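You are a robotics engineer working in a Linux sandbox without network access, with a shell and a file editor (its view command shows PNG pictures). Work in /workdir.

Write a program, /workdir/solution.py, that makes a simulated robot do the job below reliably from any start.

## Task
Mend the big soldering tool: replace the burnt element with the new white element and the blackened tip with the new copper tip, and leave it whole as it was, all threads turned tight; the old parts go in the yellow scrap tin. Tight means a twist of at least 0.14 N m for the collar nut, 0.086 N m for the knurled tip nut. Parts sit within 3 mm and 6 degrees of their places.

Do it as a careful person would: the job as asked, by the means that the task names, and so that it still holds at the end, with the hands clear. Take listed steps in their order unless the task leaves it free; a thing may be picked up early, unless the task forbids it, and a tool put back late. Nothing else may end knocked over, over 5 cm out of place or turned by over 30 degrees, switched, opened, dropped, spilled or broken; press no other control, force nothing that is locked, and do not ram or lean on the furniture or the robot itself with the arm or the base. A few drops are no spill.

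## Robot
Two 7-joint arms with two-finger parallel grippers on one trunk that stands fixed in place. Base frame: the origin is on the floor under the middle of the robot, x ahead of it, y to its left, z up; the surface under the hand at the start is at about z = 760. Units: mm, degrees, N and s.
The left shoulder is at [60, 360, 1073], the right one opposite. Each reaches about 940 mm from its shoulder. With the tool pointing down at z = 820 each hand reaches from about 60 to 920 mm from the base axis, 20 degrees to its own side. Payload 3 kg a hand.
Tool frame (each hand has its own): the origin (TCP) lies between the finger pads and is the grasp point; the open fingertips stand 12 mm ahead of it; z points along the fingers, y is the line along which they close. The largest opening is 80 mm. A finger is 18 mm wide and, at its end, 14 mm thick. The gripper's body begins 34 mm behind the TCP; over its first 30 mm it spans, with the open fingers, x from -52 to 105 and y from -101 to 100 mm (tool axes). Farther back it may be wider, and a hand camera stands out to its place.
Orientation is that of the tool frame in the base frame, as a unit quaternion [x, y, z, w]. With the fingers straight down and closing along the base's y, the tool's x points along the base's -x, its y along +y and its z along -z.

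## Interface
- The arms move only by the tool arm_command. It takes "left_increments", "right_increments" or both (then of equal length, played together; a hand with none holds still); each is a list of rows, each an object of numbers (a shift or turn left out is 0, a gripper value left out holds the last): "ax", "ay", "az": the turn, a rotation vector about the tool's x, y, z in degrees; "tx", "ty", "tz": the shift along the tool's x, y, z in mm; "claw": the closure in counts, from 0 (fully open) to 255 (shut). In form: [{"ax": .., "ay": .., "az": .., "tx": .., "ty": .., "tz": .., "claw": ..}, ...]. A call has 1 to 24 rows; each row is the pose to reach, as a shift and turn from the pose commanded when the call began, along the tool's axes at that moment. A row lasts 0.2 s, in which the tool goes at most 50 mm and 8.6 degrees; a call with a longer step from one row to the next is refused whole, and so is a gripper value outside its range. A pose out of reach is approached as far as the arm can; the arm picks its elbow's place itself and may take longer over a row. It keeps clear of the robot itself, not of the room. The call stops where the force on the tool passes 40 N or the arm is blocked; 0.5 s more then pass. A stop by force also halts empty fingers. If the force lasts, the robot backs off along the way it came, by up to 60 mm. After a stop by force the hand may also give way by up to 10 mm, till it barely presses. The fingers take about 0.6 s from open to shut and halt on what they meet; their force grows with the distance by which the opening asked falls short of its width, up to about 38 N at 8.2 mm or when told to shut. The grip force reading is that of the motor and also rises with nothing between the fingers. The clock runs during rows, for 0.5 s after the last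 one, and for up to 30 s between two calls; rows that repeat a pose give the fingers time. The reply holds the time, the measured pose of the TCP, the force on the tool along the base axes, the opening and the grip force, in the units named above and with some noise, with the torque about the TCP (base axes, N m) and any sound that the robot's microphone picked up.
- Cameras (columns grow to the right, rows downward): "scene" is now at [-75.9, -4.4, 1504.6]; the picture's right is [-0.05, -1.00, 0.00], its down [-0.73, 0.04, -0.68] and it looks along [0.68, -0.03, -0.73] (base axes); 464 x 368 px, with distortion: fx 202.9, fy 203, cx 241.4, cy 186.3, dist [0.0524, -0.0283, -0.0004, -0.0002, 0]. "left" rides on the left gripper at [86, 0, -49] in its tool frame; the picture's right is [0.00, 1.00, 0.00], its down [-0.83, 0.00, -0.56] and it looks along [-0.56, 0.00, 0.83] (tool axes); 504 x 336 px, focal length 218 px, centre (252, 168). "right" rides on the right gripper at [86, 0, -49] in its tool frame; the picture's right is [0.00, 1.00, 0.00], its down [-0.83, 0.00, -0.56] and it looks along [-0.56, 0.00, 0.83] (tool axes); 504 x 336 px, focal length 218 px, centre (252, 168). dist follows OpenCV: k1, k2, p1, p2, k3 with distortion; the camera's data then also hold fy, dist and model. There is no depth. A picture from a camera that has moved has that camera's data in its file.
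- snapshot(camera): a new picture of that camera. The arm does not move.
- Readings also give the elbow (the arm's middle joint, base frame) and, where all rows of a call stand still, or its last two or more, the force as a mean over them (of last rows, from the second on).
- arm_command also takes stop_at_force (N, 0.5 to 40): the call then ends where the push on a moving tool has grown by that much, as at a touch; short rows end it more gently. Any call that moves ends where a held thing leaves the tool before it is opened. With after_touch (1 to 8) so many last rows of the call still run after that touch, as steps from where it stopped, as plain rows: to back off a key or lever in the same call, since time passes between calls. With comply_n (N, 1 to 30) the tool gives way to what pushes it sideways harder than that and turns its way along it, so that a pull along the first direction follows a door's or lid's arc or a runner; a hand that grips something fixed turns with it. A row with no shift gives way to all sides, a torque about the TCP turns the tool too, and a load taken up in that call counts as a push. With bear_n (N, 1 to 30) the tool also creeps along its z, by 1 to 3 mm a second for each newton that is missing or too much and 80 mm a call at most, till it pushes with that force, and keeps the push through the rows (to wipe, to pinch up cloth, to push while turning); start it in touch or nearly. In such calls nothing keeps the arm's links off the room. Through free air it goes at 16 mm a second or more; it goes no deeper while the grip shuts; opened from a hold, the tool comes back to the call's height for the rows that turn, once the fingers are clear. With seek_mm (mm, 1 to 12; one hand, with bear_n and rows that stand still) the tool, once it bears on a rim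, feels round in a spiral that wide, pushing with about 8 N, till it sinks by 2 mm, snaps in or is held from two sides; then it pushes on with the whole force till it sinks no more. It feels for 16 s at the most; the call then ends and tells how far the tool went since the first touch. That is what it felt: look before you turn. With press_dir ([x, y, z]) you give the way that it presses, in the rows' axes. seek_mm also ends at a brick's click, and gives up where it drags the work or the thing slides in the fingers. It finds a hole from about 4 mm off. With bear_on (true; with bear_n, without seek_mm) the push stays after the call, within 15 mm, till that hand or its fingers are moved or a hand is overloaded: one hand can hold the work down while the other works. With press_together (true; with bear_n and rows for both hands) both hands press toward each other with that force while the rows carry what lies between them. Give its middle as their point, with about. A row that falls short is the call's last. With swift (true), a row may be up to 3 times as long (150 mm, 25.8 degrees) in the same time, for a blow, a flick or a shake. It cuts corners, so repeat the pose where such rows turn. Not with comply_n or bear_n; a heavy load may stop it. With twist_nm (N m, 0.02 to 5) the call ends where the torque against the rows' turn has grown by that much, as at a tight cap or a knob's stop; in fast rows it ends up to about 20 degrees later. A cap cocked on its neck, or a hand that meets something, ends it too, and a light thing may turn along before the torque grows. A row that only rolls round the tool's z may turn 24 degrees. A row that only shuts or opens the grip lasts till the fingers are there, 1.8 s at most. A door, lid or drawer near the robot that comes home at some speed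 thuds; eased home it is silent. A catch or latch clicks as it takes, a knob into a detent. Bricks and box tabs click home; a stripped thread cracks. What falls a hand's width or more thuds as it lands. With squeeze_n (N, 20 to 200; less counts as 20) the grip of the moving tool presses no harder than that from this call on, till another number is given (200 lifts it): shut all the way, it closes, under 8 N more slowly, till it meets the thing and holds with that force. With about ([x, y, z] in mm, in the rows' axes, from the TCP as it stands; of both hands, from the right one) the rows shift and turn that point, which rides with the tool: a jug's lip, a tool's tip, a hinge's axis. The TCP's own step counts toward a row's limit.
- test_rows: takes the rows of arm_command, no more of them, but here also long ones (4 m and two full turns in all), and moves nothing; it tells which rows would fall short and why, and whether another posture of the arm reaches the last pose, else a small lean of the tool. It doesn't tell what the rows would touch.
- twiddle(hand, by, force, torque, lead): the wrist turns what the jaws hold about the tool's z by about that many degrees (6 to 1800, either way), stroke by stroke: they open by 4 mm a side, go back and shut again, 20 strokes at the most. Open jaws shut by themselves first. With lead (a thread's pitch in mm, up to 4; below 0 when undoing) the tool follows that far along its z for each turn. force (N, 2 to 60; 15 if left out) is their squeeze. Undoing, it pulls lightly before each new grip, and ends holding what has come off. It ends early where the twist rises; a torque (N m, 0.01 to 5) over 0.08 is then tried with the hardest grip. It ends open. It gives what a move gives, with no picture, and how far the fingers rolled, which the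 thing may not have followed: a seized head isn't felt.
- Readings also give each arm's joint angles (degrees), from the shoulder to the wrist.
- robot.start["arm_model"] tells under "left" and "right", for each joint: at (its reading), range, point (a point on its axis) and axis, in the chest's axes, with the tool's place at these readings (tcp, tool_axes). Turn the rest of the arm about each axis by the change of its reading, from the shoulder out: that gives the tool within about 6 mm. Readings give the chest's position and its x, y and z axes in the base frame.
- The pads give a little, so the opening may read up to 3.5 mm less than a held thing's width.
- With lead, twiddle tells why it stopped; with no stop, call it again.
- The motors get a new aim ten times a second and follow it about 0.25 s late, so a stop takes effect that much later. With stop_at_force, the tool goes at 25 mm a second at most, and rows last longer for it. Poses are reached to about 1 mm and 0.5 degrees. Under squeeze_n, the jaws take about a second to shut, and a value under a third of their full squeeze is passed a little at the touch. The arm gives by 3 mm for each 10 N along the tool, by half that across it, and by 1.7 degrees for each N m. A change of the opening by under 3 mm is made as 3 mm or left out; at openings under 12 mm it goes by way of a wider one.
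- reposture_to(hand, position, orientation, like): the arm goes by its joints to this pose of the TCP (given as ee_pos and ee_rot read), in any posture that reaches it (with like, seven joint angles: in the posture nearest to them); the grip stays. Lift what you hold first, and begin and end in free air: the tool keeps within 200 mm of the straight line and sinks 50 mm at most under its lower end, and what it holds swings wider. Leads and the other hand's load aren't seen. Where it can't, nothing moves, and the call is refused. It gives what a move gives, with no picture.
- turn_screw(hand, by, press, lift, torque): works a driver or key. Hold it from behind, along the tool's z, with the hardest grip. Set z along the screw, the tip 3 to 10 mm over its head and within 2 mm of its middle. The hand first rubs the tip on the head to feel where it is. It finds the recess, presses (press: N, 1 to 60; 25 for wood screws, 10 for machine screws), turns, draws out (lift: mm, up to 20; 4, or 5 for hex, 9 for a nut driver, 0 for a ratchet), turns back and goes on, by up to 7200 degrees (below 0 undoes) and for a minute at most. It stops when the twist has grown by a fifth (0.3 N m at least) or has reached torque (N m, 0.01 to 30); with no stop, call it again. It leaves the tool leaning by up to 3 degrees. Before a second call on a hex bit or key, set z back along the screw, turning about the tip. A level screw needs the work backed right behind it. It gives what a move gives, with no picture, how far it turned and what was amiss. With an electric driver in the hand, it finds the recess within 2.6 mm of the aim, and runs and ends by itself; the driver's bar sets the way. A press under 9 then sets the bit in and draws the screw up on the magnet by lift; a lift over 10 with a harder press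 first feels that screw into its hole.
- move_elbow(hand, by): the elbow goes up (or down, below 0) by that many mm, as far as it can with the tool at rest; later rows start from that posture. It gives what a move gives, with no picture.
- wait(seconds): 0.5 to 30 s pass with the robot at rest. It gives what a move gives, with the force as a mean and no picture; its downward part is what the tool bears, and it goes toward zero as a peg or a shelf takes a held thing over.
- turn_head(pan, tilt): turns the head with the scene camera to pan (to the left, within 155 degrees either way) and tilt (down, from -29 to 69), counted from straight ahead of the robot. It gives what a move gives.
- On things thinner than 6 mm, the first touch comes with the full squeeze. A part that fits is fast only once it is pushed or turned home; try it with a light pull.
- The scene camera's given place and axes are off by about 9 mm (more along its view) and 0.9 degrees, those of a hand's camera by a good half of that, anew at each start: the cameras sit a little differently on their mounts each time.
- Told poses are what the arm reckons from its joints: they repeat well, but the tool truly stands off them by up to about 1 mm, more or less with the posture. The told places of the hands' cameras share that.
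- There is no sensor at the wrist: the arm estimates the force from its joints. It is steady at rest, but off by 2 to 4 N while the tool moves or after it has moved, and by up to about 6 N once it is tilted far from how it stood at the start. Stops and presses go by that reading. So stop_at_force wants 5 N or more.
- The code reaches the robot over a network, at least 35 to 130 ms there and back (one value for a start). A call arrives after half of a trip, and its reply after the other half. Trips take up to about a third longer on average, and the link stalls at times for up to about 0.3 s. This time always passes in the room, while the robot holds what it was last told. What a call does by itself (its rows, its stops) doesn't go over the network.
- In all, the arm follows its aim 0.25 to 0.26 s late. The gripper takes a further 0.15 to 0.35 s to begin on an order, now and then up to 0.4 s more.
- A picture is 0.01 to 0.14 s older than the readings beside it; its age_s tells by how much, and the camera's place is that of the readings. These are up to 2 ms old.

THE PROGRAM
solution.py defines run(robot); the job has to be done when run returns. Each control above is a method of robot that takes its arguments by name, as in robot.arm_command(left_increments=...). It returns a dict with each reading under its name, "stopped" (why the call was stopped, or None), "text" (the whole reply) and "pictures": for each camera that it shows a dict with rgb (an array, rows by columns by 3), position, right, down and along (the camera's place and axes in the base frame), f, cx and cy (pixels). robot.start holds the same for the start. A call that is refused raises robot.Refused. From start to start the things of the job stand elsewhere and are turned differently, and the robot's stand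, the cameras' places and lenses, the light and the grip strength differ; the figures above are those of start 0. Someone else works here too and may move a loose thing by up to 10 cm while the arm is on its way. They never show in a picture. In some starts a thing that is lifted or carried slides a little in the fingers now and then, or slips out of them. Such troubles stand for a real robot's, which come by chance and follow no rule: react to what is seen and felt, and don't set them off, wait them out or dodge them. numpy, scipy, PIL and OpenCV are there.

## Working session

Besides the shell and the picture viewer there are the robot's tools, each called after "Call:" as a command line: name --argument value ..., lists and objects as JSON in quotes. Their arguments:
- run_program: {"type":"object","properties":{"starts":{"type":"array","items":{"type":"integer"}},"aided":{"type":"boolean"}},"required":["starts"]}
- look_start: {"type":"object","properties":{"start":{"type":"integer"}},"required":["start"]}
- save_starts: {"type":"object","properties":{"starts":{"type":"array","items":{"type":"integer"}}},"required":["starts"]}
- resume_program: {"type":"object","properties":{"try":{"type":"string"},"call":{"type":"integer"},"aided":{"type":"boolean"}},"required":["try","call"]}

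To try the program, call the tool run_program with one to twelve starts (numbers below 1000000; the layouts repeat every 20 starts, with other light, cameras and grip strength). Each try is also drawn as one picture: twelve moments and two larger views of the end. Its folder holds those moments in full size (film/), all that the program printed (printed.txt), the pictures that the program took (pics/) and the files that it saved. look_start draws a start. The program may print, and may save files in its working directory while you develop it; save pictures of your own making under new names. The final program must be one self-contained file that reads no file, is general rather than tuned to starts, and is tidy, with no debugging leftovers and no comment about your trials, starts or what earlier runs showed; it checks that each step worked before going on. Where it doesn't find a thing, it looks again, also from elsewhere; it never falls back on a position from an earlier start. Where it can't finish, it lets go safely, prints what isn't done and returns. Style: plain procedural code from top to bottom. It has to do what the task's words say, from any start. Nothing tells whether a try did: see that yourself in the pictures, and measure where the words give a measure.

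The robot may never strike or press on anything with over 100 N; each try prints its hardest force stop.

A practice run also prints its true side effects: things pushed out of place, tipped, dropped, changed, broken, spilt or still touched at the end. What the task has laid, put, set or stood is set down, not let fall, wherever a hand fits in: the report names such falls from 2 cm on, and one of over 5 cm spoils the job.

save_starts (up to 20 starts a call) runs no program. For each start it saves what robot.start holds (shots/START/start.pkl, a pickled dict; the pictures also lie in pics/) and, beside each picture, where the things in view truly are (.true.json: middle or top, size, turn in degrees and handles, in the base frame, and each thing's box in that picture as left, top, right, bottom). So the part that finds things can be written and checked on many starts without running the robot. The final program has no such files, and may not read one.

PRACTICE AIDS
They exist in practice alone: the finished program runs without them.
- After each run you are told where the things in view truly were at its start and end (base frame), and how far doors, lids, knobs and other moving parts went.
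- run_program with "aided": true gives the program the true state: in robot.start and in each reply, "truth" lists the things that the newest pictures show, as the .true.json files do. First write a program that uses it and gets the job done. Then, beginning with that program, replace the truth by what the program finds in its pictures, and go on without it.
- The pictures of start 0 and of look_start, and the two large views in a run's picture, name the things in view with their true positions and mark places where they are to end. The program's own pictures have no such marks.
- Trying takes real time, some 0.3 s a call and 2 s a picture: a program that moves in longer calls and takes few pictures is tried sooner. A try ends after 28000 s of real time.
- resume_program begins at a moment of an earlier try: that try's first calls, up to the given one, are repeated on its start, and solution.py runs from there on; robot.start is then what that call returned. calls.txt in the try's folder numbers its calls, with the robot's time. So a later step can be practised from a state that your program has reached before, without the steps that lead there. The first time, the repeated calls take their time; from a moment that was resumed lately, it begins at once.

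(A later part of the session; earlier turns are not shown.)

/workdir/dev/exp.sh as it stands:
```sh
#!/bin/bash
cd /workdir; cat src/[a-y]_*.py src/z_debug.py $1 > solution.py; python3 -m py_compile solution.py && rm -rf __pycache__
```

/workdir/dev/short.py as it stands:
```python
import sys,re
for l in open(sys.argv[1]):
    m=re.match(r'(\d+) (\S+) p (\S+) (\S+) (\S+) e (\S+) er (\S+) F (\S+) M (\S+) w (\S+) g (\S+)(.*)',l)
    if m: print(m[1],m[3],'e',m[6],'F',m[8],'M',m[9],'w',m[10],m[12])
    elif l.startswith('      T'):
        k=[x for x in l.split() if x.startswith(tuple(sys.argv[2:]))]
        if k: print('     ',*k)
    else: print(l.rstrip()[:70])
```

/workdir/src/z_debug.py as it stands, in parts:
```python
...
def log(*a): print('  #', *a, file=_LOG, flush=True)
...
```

```bash
cd /workdir; python3 dev/short.py runs/030_start48/log.txt white | sed 's/ M [^ ]*//' | cut -c1-80
```

```text
1 449.5,-150.1,906.8 e 0.3,0.9,9.6 F -3.7,-2.8,25.7 w 8.4 
     | heard: snap
      white:450,-150,850-916/14/0
2 449.5,-150,906.8 e 0,0.1,0 F 0.8,-1.3,2.1 w 8.4 
  # try to pop at depth
3 449.7,-149.9,906.8 e 0.2,0.2,9 F -6.4,-5.6,24.7 w 8.4 
4 449.3,-150,906.7 e -0.2,0.1,-0.1 F 3.5,-0.8,1.9 w 8.4 
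5 449.6,-149.9,906.7 e 0.1,0.2,8.9 F -5.8,-5.3,25.6 w 8.4 
6 449.3,-150,906.7 e -0.2,0.1,-0.6 F 3.1,-0.7,2.4 w 8.4 
7 449.6,-149.9,906.7 e 0.1,0.2,8.9 F -6.2,-5.2,25.4 w 8.4 
8 449.3,-150,906.7 e -0.2,0.1,-1.1 F 3.6,-0.3,0.5 w 8.4 
9 449.6,-149.9,906.6 e 0.1,0.2,8.8 F -6.3,-4.9,25.8 w 8.4 
10 449.3,-150,906.6 e -0.2,0.1,-1.7 F 3.8,1.2,-1.8 w 8.4 
11 449.7,-149.9,906.6 e 0.2,0.2,8.8 F -6.6,-3.5,23.7 w 8.4 
12 449.3,-150,906.6 e -0.2,0.1,-2.2 F 2.5,0.6,-4.2 w 8.4 
13 449.7,-149.8,906.5 e 0.2,0.3,8.7 F -7.1,-4.5,23.2 w 8.4 
14 449.3,-150,906.5 e -0.2,0.1,-2.8 F 5,-0.5,-4.9 w 8.4 
15 449.7,-149.8,906.5 e 0.2,0.3,8.7 F -6,-5.2,22.8 w 8.4 
16 449.3,-150,906.5 e -0.2,0.1,-3.3 F 6.2,0.7,-8.4 w 8.4 
17 449.8,-149.8,906.4 e 0.3,0.3,8.6 F -5.5,-4.6,21.4 w 8.4 
18 449.3,-150,906.4 e -0.2,0.1,-3.9 F 4.2,2.7,-11.3 w 8.4 
  # release
19 449.4,-150,906.4 e -0.1,0.1,-0.4 F 0.3,0.8,-1.4 w 8.4 
20 449.3,-150,906.5 e -0.2,0.1,-0.3 F 1,0.7,-0.6 w 14.4 
21 449.3,-150,906.4 e -0.2,0.1,-0.4 F 0.9,0.6,-0.6 w 14.4 
22 449.3,-150,906.5 e -0.2,0.1,-0.3 F 1.1,0.4,-0.2 w 8.4 
  # press
23 449.4,-150,906.4 e -0.1,0.1,1.8 F -0.4,-0.5,4.6 w 8.4 
24 449.4,-150,906.4 e -0.1,0.1,4 F -2.2,-1.5,9.8 w 8.4 
25 449.5,-150,906.4 e 0,0.1,6.2 F -3.9,-2.3,14.8 w 8.4 
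26 449.6,-149.9,906.4 e 0.1,0.2,8.4 F -5.7,-3.4,20 w 8.4 
27 449.7,-149.8,906.3 e 0.2,0.3,10.5 F -5.6,-4.4,26.6 w 8.4 
28 449.6,-149.9,906.2 e 0.1,0.2,-0.6 F 1.8,-0.2,1.1 w 8.4 
     | heard: pop
      white:450,-150,850-916/14/1
  # try to pop at depth
29 450.1,-149.7,906.2 e 0.6,0.4,8.4 F -1.6,-1.8,23.1 w 8.4 
     | heard: snap
30 449.8,-149.8,906.2 e 0.3,0.3,-0.6 F 5.1,0.1,1.1 w 8.4 
      white:450,-150,850-916/14/0
31 449.8,-149.8,906.2 e 0.3,0.3,8.4 F -4.1,-4,23.8 w 8.4 
32 449.5,-150.1,906.2 e 0,0,-1.1 F 2.7,3.8,-3 w 8.4 
33 449.8,-150,906.2 e 0.3,0.1,8.4 F -5.4,-0.2,19 w 8.4 
      white:450,-150,850-916/13/0
34 449.5,-150,906.2 e 0,0.1,-1.6 F 3.9,1.4,-4.4 w 8.4 
35 449.8,-150,906.2 e 0.3,0.1,8.4 F -6.6,-0.6,21.4 w 8.4 
36 449.5,-150,906.2 e 0,0.1,-2.1 F 2.9,2.3,-5.7 w 8.4 
37 449.8,-150,906.2 e 0.3,0.1,8.4 F -5.7,0.5,18.5 w 8.4 
38 449.5,-150,906.2 e 0,0.1,-2.6 F 5.7,3.1,-6 w 8.4 
39 449.8,-149.9,906.1 e 0.3,0.2,8.3 F -5.1,-0.7,20.2 w 8.4 
40 449.4,-150,906.2 e -0.1,0.1,-3.1 F 6.7,3.3,-10 w 8.4 
41 449.8,-150,906.1 e 0.3,0.1,8.3 F -4.7,0.4,19.8 w 8.4 
42 449.4,-150,906.1 e -0.1,0.1,-3.7 F 6.4,3.3,-10.2 w 8.4 
43 449.8,-149.9,906.1 e 0.3,0.2,8.3 F -4.1,-1.8,17.1 w 8.4 
44 449.5,-150.1,906.1 e 0,0,-4.2 F 5.5,3,-13.7 w 8.4 
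  # release
45 449.5,-150.1,906.2 e 0,0,-0.6 F 2.9,1.5,-1 w 8.4 
46 449.5,-150,906.1 e 0,0.1,-0.7 F 2,0.2,-1 w 14.4 
47 449.4,-150.1,906.1 e -0.1,0,-0.7 F 1.9,0.3,-0.9 w 14.4 
48 449.4,-150.1,906.1 e -0.1,0,-0.7 F 1.9,0.3,-1 w 8.4 
  # press
49 449.5,-150,906.1 e 0,0.1,1.5 F 0.4,-0.7,4.1 w 8.4 
50 449.6,-150,906.1 e 0.1,0.1,3.7 F -1.4,-1.7,9.2 w 8.4 
51 449.6,-150,906.1 e 0.1,0.1,5.9 F -3,-2.5,14.2 w 8.4 
52 449.8,-149.9,906.1 e 0.3,0.2,8.1 F -4.8,-3.5,19.3 w 8.4 
53 449.9,-149.9,906 e 0.4,0.2,10.2 F -7.5,-2,24.4 w 8.4 
54 449.7,-150.5,907.5 e 0.2,-0.4,0.7 F 1.4,1.5,0.9 w 8.3 
     | heard: pop
      white:450,-150,852-918/13/0
  # try to pop at depth
55 449.6,-150.1,905.8 e 0.1,0,8 F -6.2,-4,20.9 w 8.3 
     | heard: snap
      white:450,-150,850-916/13/0
56 449.3,-150.1,905.8 e -0.2,0,-1 F 3,0.5,-0.6 w 8.3 
      white:450,-150,850-916/12/0
57 449.6,-150.2,905.8 e 0.1,-0.1,8 F -5.4,-1.2,20.6 w 8.3 
58 449.3,-150.2,905.8 e -0.2,-0.1,-1.5 F 3.9,1.3,0.3 w 8.3 
59 449.6,-150.2,905.8 e 0.1,-0.1,8 F -5.3,-0.6,20.7 w 8.3 
60 449.3,-150.2,905.8 e -0.2,-0.1,-2 F 3.4,0.6,-2 w 8.3 
61 449.6,-150.2,905.8 e 0.1,-0.1,8 F -5.3,-1,20.4 w 8.3 
62 449.3,-150.2,905.8 e -0.2,-0.1,-2.5 F 4.4,1,-5.6 w 8.3 
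63 449.6,-150.1,905.7 e 0.1,0,7.9 F -5.6,-2.8,19.5 w 8.3 
64 449.3,-150.2,905.7 e -0.2,-0.1,-3.1 F 3.4,2,-8 w 8.3 
65 449.6,-150.2,905.7 e 0.1,-0.1,7.9 F -5.3,0.2,18.3 w 8.3 
66 449.2,-150.2,905.7 e -0.3,-0.1,-3.6 F 6.8,3.6,-7.8 w 8.3 
67 449.6,-150.2,905.7 e 0.1,-0.1,7.9 F -5.1,0.6,20.4 w 8.3 
68 449.3,-150.2,905.7 e -0.2,-0.1,-4.1 F 3.9,2.6,-9.1 w 8.3 
69 449.6,-150.1,905.7 e 0.1,0,7.9 F -6.2,-2.4,20.4 w 8.3 
70 449.3,-150.2,905.7 e -0.2,-0.1,-4.6 F 4.2,4.2,-10.5 w 8.3 
      white:450,-150,850-916/11/0
  # release
71 449.3,-150.2,905.7 e -0.2,-0.1,-1.1 F 1.2,2.3,-1.4 w 8.3 
72 449.4,-150.1,906.8 e -0.1,0,0 F -0.1,-0.5,0.4 w 14.3 
73 449.4,-150.1,906.8 e -0.1,0,0 F -0.1,-0.5,0.5 w 14.3 
74 449.4,-150.1,906.8 e -0.1,0,0 F -0.1,-0.6,0.6 w 8.3 
  # press
75 449.5,-150.1,906.8 e 0,0,2.2 F -1.7,-1.4,5.4 w 8.3 
76 449.5,-150.1,906.8 e 0,0,4.4 F -4.1,-2.8,13.2 w 8.3 
77 449.6,-150,906.8 e 0.1,0.1,6.6 F -5.9,-3.7,18.1 w 8.3 
78 449.8,-150,906.8 e 0.3,0.1,8.8 F -7.6,-2.1,22.8 w 8.3 
79 449.8,-150,906.7 e 0.3,0.1,10.9 F -6.7,-2.7,27.2 w 8.3 
80 449.6,-150,906.7 e 0.1,0.1,-0.1 F -0.6,-1,0.1 w 8.3 
81 449,-150.5,906.5 e -0.5,-0.4,-0.3 F 2.4,0.5,-0.5 w 24.4 
```

```bash
cd /workdir
cat dev/kin.py; cat dev/k2.py; for s in 48 52; do grep -n "STEP tighten the collar" -A200 runs/025_start$s/log.txt | grep -E "heard|TIGHTEN" | cut -c1-90 | tr '\n' ';' | sed 's/ \+/ /g; s/true[^;]*//g' | cut -c1-900; echo; done
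```

```text
import numpy as np,pickle,math
from scipy.spatial.transform import Rotation as Rot
np.set_printoptions(precision=1,suppress=True,linewidth=200)
def rod(a,t):
    K=np.array([[0,-a[2],a[1]],[a[2],0,-a[0]],[-a[1],a[0],0]]);return np.eye(3)+math.sin(t)*K+(1-math.cos(t))*K@K
class Arm:
    def __init__(s,m,chest):
        s.at=np.array(m['at']);s.rng=np.array(m['range']);s.pt=np.array(m['point'])+chest;s.ax=np.array(m['axis']);s.ax/=np.linalg.norm(s.ax,axis=1)[:,None]
        s.tcp=np.array(m['tcp'])+chest;s.R=np.array(m['tool_axes']).T
    def fk(s,q):
        R=np.eye(3);t=np.zeros(3);P=[];A=[]
        for i in range(7):
            P.append(R@s.pt[i]+t);A.append(R@s.ax[i])
            Q=rod(s.ax[i],math.radians(q[i]-s.at[i]));t=R@(s.pt[i]-Q@s.pt[i])+t;R=R@Q
        return R@s.tcp+t,R@s.R,np.array(P),np.array(A)
    def ik(s,p,R,q,w=0.0,n=60,ref=None):
        q=np.array(q,float);mid=s.rng.mean(1);half=(s.rng[:,1]-s.rng[:,0])/2
        for it in range(n):
            x,X,P,A=s.fk(q)
            e=np.r_[(p-x)/300,Rot.from_matrix(R@X.T).as_rotvec()]
            J=np.vstack([np.cross(A,x-P).T/300,A.T])
            Ji=J.T@np.linalg.inv(J@J.T+1e-3*np.eye(6))
            g=-w*((q-mid)/half)**5 if ref is None else -w*np.radians(q-ref)
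            d=Ji@e+(np.eye(7)-Ji@J)@g*(it<n-8)
            d*=min(1,.4/max(1e-9,np.abs(d).max()))
            q=np.clip(q+np.degrees(d),s.rng[:,0],s.rng[:,1])
        return q,np.linalg.norm(e)
def down(yaw,tilt=0):
    return Rot.from_euler('z',yaw,degrees=True).as_matrix()@Rot.from_euler('y',-tilt,degrees=True).as_matrix()@np.diag([-1.,1,-1])
d=pickle.load(open('/workdir/shots/2/start.pkl','rb'))
ARM={h:Arm(d['arm_model'][h],np.array(d['chest position'])) for h in('left','right')}
import sys; sys.path.insert(0,'dev')
from kin import *
A=ARM['right']
for T,u in (((450,-50),0),((450,-150),0),((636,-141),-45),((530,-35),-45),((530,-177),-45),((495,-71),-45)):
    phi=math.degrees(math.atan2(T[1]+360,T[0]-60))
    print(T,u,'phi',round(phi))
    for sgn in (1,-1):
        q=A.at.copy()
        p=np.array([*T,950.]); y0=phi+sgn*90
        for y in np.linspace(0,y0,6): q,e=A.ik(p,down(y),q,w=.1,ref=A.at)
        for t in (15,30,45): q,e=A.ik(p,down(y0,t),q,w=.1,ref=A.at)
        p[2]=880; q0,e=A.ik(p,down(y0,45),q,w=.1,ref=A.at)
        for d in (-20,20):
            q=q0.copy()
            for k in range(0 if d<0 else 1,4):
                y=y0+d*k
                q,e=A.ik(p,down(y,45),q,w=.0)
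                print('   yaw %4d rel phi %4d wrist rel u %4d'%(y,y-phi,(y+180-u+180)%360-180),q,'%.3f'%e,A.fk(q)[2][3])
680- # TIGHTEN 1530.0 0 [-0.05, -0.11, 0.03] ;686- # TIGHTEN 1440.0 0 [0.03, -0.4, -0.13] ;692- # TIGHTEN 1350.0 0 [0.19, -0.43, -0.07] ;699- # TIGHTEN 1260.0 0 [-0.19, -0.29, -0.19] ;705- # TIGHTEN 1170.0 0 [-0.01, -0.06, -0.05] ;711- # TIGHTEN 1080.0 0 [0.16, -0.32, -0.13] ;717- # TIGHTEN 990.0 0 [0.16, -0.35, -0.2] ;723- # TIGHTEN 900.0 0 [0.21, -0.04, 0.03] ;729- # TIGHTEN 810.0 0 [0.2, -0.35, 0.04] ;735- # TIGHTEN 720.0 0 [-0.03, 0.01, 0.04] ;742- # TIGHTEN 630.0 0 [0.14, -0.3, -0.02] ;748- # TIGHTEN 540.0 0 [0.12, -0.13, 0.08] ;754- # TIGHTEN 450.0 0 [0.01, -0.15, 0.02] ;761- # TIGHTEN 360.0 0 [0.0, -0.23, 0.14] ;766- | heard: pop;769- # TIGHTEN 275.5104813388896 1 [0.08, -0.06, -0.2] ;775- # TIGHTEN 185.51048133888958 0 [0.08, -0.16, 0.01] ;782- # TIGHTEN 174.8953262337575 1 [-0.28, -0.03, -0.31] ;790- # TIGHTEN 160.86585424949317 2 [-0.28, -0.27, -0.2] ;

691- # TIGHTEN 1530.0 0 [0.24, 0.36, 0.07] ;697- # TIGHTEN 1440.0 0 [0.17, 0.27, 0.21] ;704- # TIGHTEN 1350.0 0 [0.38, 0.28, 0.04] ;710- # TIGHTEN 1260.0 0 [0.12, 0.29, 0.15] ;716- # TIGHTEN 1170.0 0 [0.31, 0.17, 0.17] ;722- # TIGHTEN 1080.0 0 [0.06, 0.23, 0.2] ;728- # TIGHTEN 990.0 0 [0.04, 0.27, 0.24] ;735- # TIGHTEN 900.0 0 [0.26, 0.11, 0.01] ;741- # TIGHTEN 810.0 0 [0.25, 0.23, 0.21] ;748- # TIGHTEN 720.0 0 [0.22, 0.16, 0.08] ;756- # TIGHTEN 630.0 0 [0.16, 0.22, 0.36] ;763- # TIGHTEN 540.0 0 [0.49, 0.36, 0.19] ;769- # TIGHTEN 450.0 0 [0.34, 0.28, 0.22] ;775- # TIGHTEN 360.0 0 [0.37, 0.26, 0.29] ;780- | heard: pop;783- # TIGHTEN 310.5913723520458 1 [0.34, 0.15, 0.05] ;789- # TIGHTEN 220.59137235204582 0 [0.22, 0.35, 0.43] ;794- # TIGHTEN 130.59137235204582 0 [0.26, 0.18, 0.27] ;799- # TIGHTEN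 40.59137235204582 0 [0.07, 0.32, 0.36] ;804- # TIGHTEN -49.40862764795418 0 [0.08, 0.15, 0.34
```

```bash
cd /workdir; wc -l src/*.py; cat dev/build.sh dev/exp.sh
```

```text
  165 src/a_motion.py
  188 src/b_vision.py
   78 src/c_find.py
  614 src/d_job.py
   44 src/z_debug.py
 1089 total
#!/bin/bash
cd /workdir
if [ "$1" = final ]; then cat src/[a-y]_*.py | grep -v '#DBG' > solution.py; else cat src/[a-y]_*.py src/z_debug.py > solution.py; fi
python3 -m py_compile solution.py && rm -rf __pycache__ && wc -l solution.py
#!/bin/bash
cd /workdir; cat src/[a-y]_*.py src/z_debug.py $1 > solution.py; python3 -m py_compile solution.py && rm -rf __pycache__
```

```bash
cd /workdir; cat src/a_motion.py; cat src/z_debug.py
```

```text
"""Mend the soldering tool: new element, new tip, old parts into the scrap tin."""
import math

import cv2
import numpy as np
from scipy import ndimage, optimize
from scipy.spatial.transform import Rotation

BEARING_GIVE = 0.47  # mm that the commanded pose leads the hand for each N that it bears with
TABLE_GUESS = 760.0
RIGHT_SHOULDER = np.array([60.0, -360.0, 1073.0])
UP = np.array([0.0, 0.0, 1.0])

S = {}  # the robot, its last readings and what is known of the bench


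class GiveUp(Exception):
    """The job cannot be carried on."""


class Dropped(Exception):
    """The part has left the fingers."""


# ---------------------------------------------------------------- moving

def heading(yaw):
    return np.array([math.cos(math.radians(yaw)), math.sin(math.radians(yaw)), 0.0])


def bearing(vector):
    return math.degrees(math.atan2(vector[1], vector[0]))


def wrap(angle, period=360.0):
    return (angle + period / 2) % period - period / 2


def level(point, z):
    return np.array([point[0], point[1], z], float)


def attitude(yaw, tilt=0.0):
    """Tool axes with the fingers down, swung by tilt towards the heading yaw."""
    return Rotation.from_euler("ZY", [yaw, -tilt], degrees=True).as_matrix() @ np.diag([-1.0, 1.0, -1.0])


def note(reply):
    S["pos"] = np.array(reply["right_ee_pos"], float)
    S["rot"] = Rotation.from_quat(reply["right_ee_rot"]).as_matrix()
    S["force"] = np.array(reply["right_ft_force"], float)
    S["width"] = reply["right_gripper_width"]
    S["reply"] = reply
    return reply


def adopt_measured():
    """Count the following moves from where the hand really is."""
    S["aim"], S["aim_rot"] = S["pos"].copy(), S["rot"].copy()
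    S["yaw"] += wrap(bearing(S["rot"][:, 1]) - 90 - S["yaw"])
    S["tilt"] = math.degrees(math.atan2(S["rot"][:, 2] @ heading(S["yaw"]), -S["rot"][2, 2]))


def closure(opening):
    return int(round(255 * (1 - opening / 80)))


def rows_for(poses):
    rows = []
    for point, yaw, tilt in poses:
        shift = S["aim_rot"].T @ (point - S["aim"])
        turn = Rotation.from_matrix(S["aim_rot"].T @ attitude(yaw, tilt)).as_rotvec(degrees=True)
        rows.append(dict(zip(("tx", "ty", "tz", "ax", "ay", "az"), map(float, [*shift, *turn]))))
    return rows


def send(rows, end, **options):
    """Play rows and keep track of the commanded pose. Tells why they stopped, or None."""
    begin, begin_rot = S["aim"], S["aim_rot"]
    reply = note(S["robot"].arm_command(right_increments=rows, **options))
    S["aim"], S["aim_rot"], S["yaw"], S["tilt"] = end
    why = reply["stopped"]
    if why and "row's line" in why and np.linalg.norm(end[0] - begin) > 0.1:
        way = (end[0] - begin) / np.linalg.norm(end[0] - begin)
        S["aim"] = begin + way * ((S["pos"] - begin) @ way)
    elif why:
        adopt_measured()
    elif "bear_n" in options:
        along = S["aim_rot"][:, 2]
        S["aim"] = S["aim"] + along * ((S["pos"] - S["aim"] - S["force"] * BEARING_GIVE) @ along)
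    dbg_move(rows, options)  #DBG
    if "out of reach" in reply["text"]:
        adopt_measured()
        why = "out of reach"
    if S["holding"] and (S["width"] < 3 or "left the tool" in (why or "")):
        raise Dropped
    return why


def follow(poses, opening=None, **options):
    for first in range(0, len(poses), 20):
        part = poses[first:first + 20]
        rows = rows_for(part)
        if opening is not None:
            rows[0]["claw"] = closure(opening)
        point, yaw, tilt = part[-1]
        why = send(rows, (point, attitude(yaw, tilt), yaw, tilt), **options)
        if why:
            return why
    return None


def line(point, yaw=None, tilt=None, step=40.0):
    point = np.array(point, float)
    yaw = S["yaw"] if yaw is None else yaw
    tilt = S["tilt"] if tilt is None else tilt
    turn = math.hypot(yaw - S["yaw"], tilt - S["tilt"])
    count = max(1, math.ceil(max(np.linalg.norm(point - S["aim"]) / step, turn / 7.5)))
    return [(S["aim"] + (point - S["aim"]) * k, S["yaw"] + (yaw - S["yaw"]) * k, S["tilt"] + (tilt - S["tilt"]) * k)
            for k in np.arange(1, count + 1) / count]


def move(point, yaw=None, tilt=None, step=40.0, **options):
    return follow(line(point, yaw, tilt, step), **options)


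def go(point, yaw=None, tilt=None, **options):
    """A move through free air, which nothing may stop."""
    why = move(point, yaw, tilt, **options)
    if why:
        raise GiveUp(f"a move was stopped: {why}")


def settle(point, yaw, tilt=0.0):
    """Go to a pose and work off the lag that the joints' friction leaves."""
    go(point, yaw, tilt)
    for _ in range(3):
        if np.linalg.norm(S["pos"] - point) < 0.45:
            break
        adopt_measured()
        go(point, yaw, tilt)


def roll(angle, **options):
    """Turn about the fingers' own axis; above 0 is anticlockwise from above."""
    count = math.ceil(abs(angle) / 20)
    rows = [{"az": -angle * (k + 1) / count} for k in range(count)]
    end_rot = S["aim_rot"] @ Rotation.from_euler("z", -angle, degrees=True).as_matrix()
    return send(rows, (S["aim"], end_rot, S["yaw"] + angle, S["tilt"]), **options)


def jaws(opening):
    """Open to that width, or shut with 0. Gives the width reached."""
    if opening:
        S["holding"] = None
    note(S["robot"].arm_command(right_increments=[{"claw": closure(opening)}]))
    dbg_move([opening], {})  #DBG
    return S["width"]


def begin(robot):
    S.clear()
    S.update(robot=robot, yaw=0.0, holding=None, places={}, parked=[], mount=np.zeros(6), table=TABLE_GUESS)
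    note(robot.start)
    adopt_measured()

np.set_printoptions(precision=1, suppress=True, linewidth=250)
import sys as _sys, time as _time, pickle as _pickle
_LOG = open('log.txt', 'w'); _D = {'n': 0}; _T = {}; _PK = open('views.pk', 'wb')
_NM = {'tip nut':'knurled tip nut','sleeve':'tip sleeve','old tip':'blackened tip','barrel':'steel barrel','spacer':'ceramic spacer','old element':'burnt element','new element':'white element','new tip':'copper tip','collar':'collar nut'}
def log(*a): print('  #', *a, file=_LOG, flush=True)
def _out(*a): print(*a, file=_LOG, flush=True)
def dbg_truth(r):
    t = r.get('truth', []); t = t['things'] if isinstance(t, dict) else t; o = []
    for x in t:
        n = x['name']
        if 'size' in x and 'centre' in x and 'dispenser' not in n:
            _T[n] = dict(x, n=_D['n'])
            s = '%s:%d,%d,%d-%d/%d/%d' % (n.split()[-1] if 'element' not in n and n[-3:] not in ('tip','nut') else n.split()[0], *x['centre'][:2], *x['foot_top_z'], x['yaw'], x['tilt'])
            if _D.get(n) != s: o.append(s)
            _D[n] = s
    if o: _out('      T', ' '.join(o))
def dbg_true(name, foot):
    x = _T.get(_NM[name])
    if not x: return ''
    return 'true%s %s yaw %d tilt %d' % ('' if x['n'] == _D['n'] else '(old)', np.r_[x['centre'][:2], x['foot_top_z'][0]] - foot, x['yaw'], x['tilt'])
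def dbg_held(tag):
    x = _T.get(_NM[S['holding']])
    if not x: return log('HELD', S['holding'], tag, S['held foot'])
    log('HELD', S['holding'], tag, S['held foot'], 'true-est' + ('' if x['n'] == _D['n'] else '(old)'), S['rot'].T @ (np.r_[x['centre'][:2], x['foot_top_z'][0]] - held_foot()), 'tilt', x['tilt'])
def _who():
    fr = _sys._getframe(2); names = []
    while fr and len(names) < 3:
        if fr.f_code.co_name not in ('send', 'follow', 'move', 'go', '<listcomp>', '<lambda>', 'photo'): names.append(fr.f_code.co_name)
        if fr.f_code.co_name == 'run': break
        fr = fr.f_back
    return '<'.join(names)
def dbg_move(rows, options):
    r = S['reply']; _D['n'] += 1
    f = lambda v: ','.join('%g' % round(x, 2) for x in v)
    _out(_D['n'], _who(), 'p', f(S['pos']), 'y%.0f t%.0f' % (S['yaw'], S['tilt']), 'e', f(np.round(S['pos'] - S['aim'], 1)), 'er', f(np.round(Rotation.from_matrix(S['rot'] @ S['aim_rot'].T).as_rotvec(degrees=True), 1)),
        'F', f(r['right_ft_force']), 'M', f(r['right_moment']), 'w', S['width'], 'g', r['right_finger_force'], *['%s=%s' % kv for kv in options.items()])
    for l in r['text'].split('\n'):
        if not l.startswith(('t:', 'left_', 'right_', 'chest', 'head', 'pictures', 'left joints', 'right joints', 'truth', 'stops so far')): _out('     |', l[:110])
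    dbg_truth(r)
def dbg_snap(reply, cam):
    _D['n'] += 1; who = _who(); _out(_D['n'], 'snap', cam, who); dbg_truth(reply)
    p = dict(reply['pictures'][cam]); p['png'] = cv2.imencode('.png', p.pop('rgb'))[1]
    _pickle.dump(dict(p, n=_D['n'], cam=cam, who=who, S={k: v for k, v in S.items() if k not in ('robot', 'reply')}, truth=dict(_T)), _PK); _PK.flush()
```

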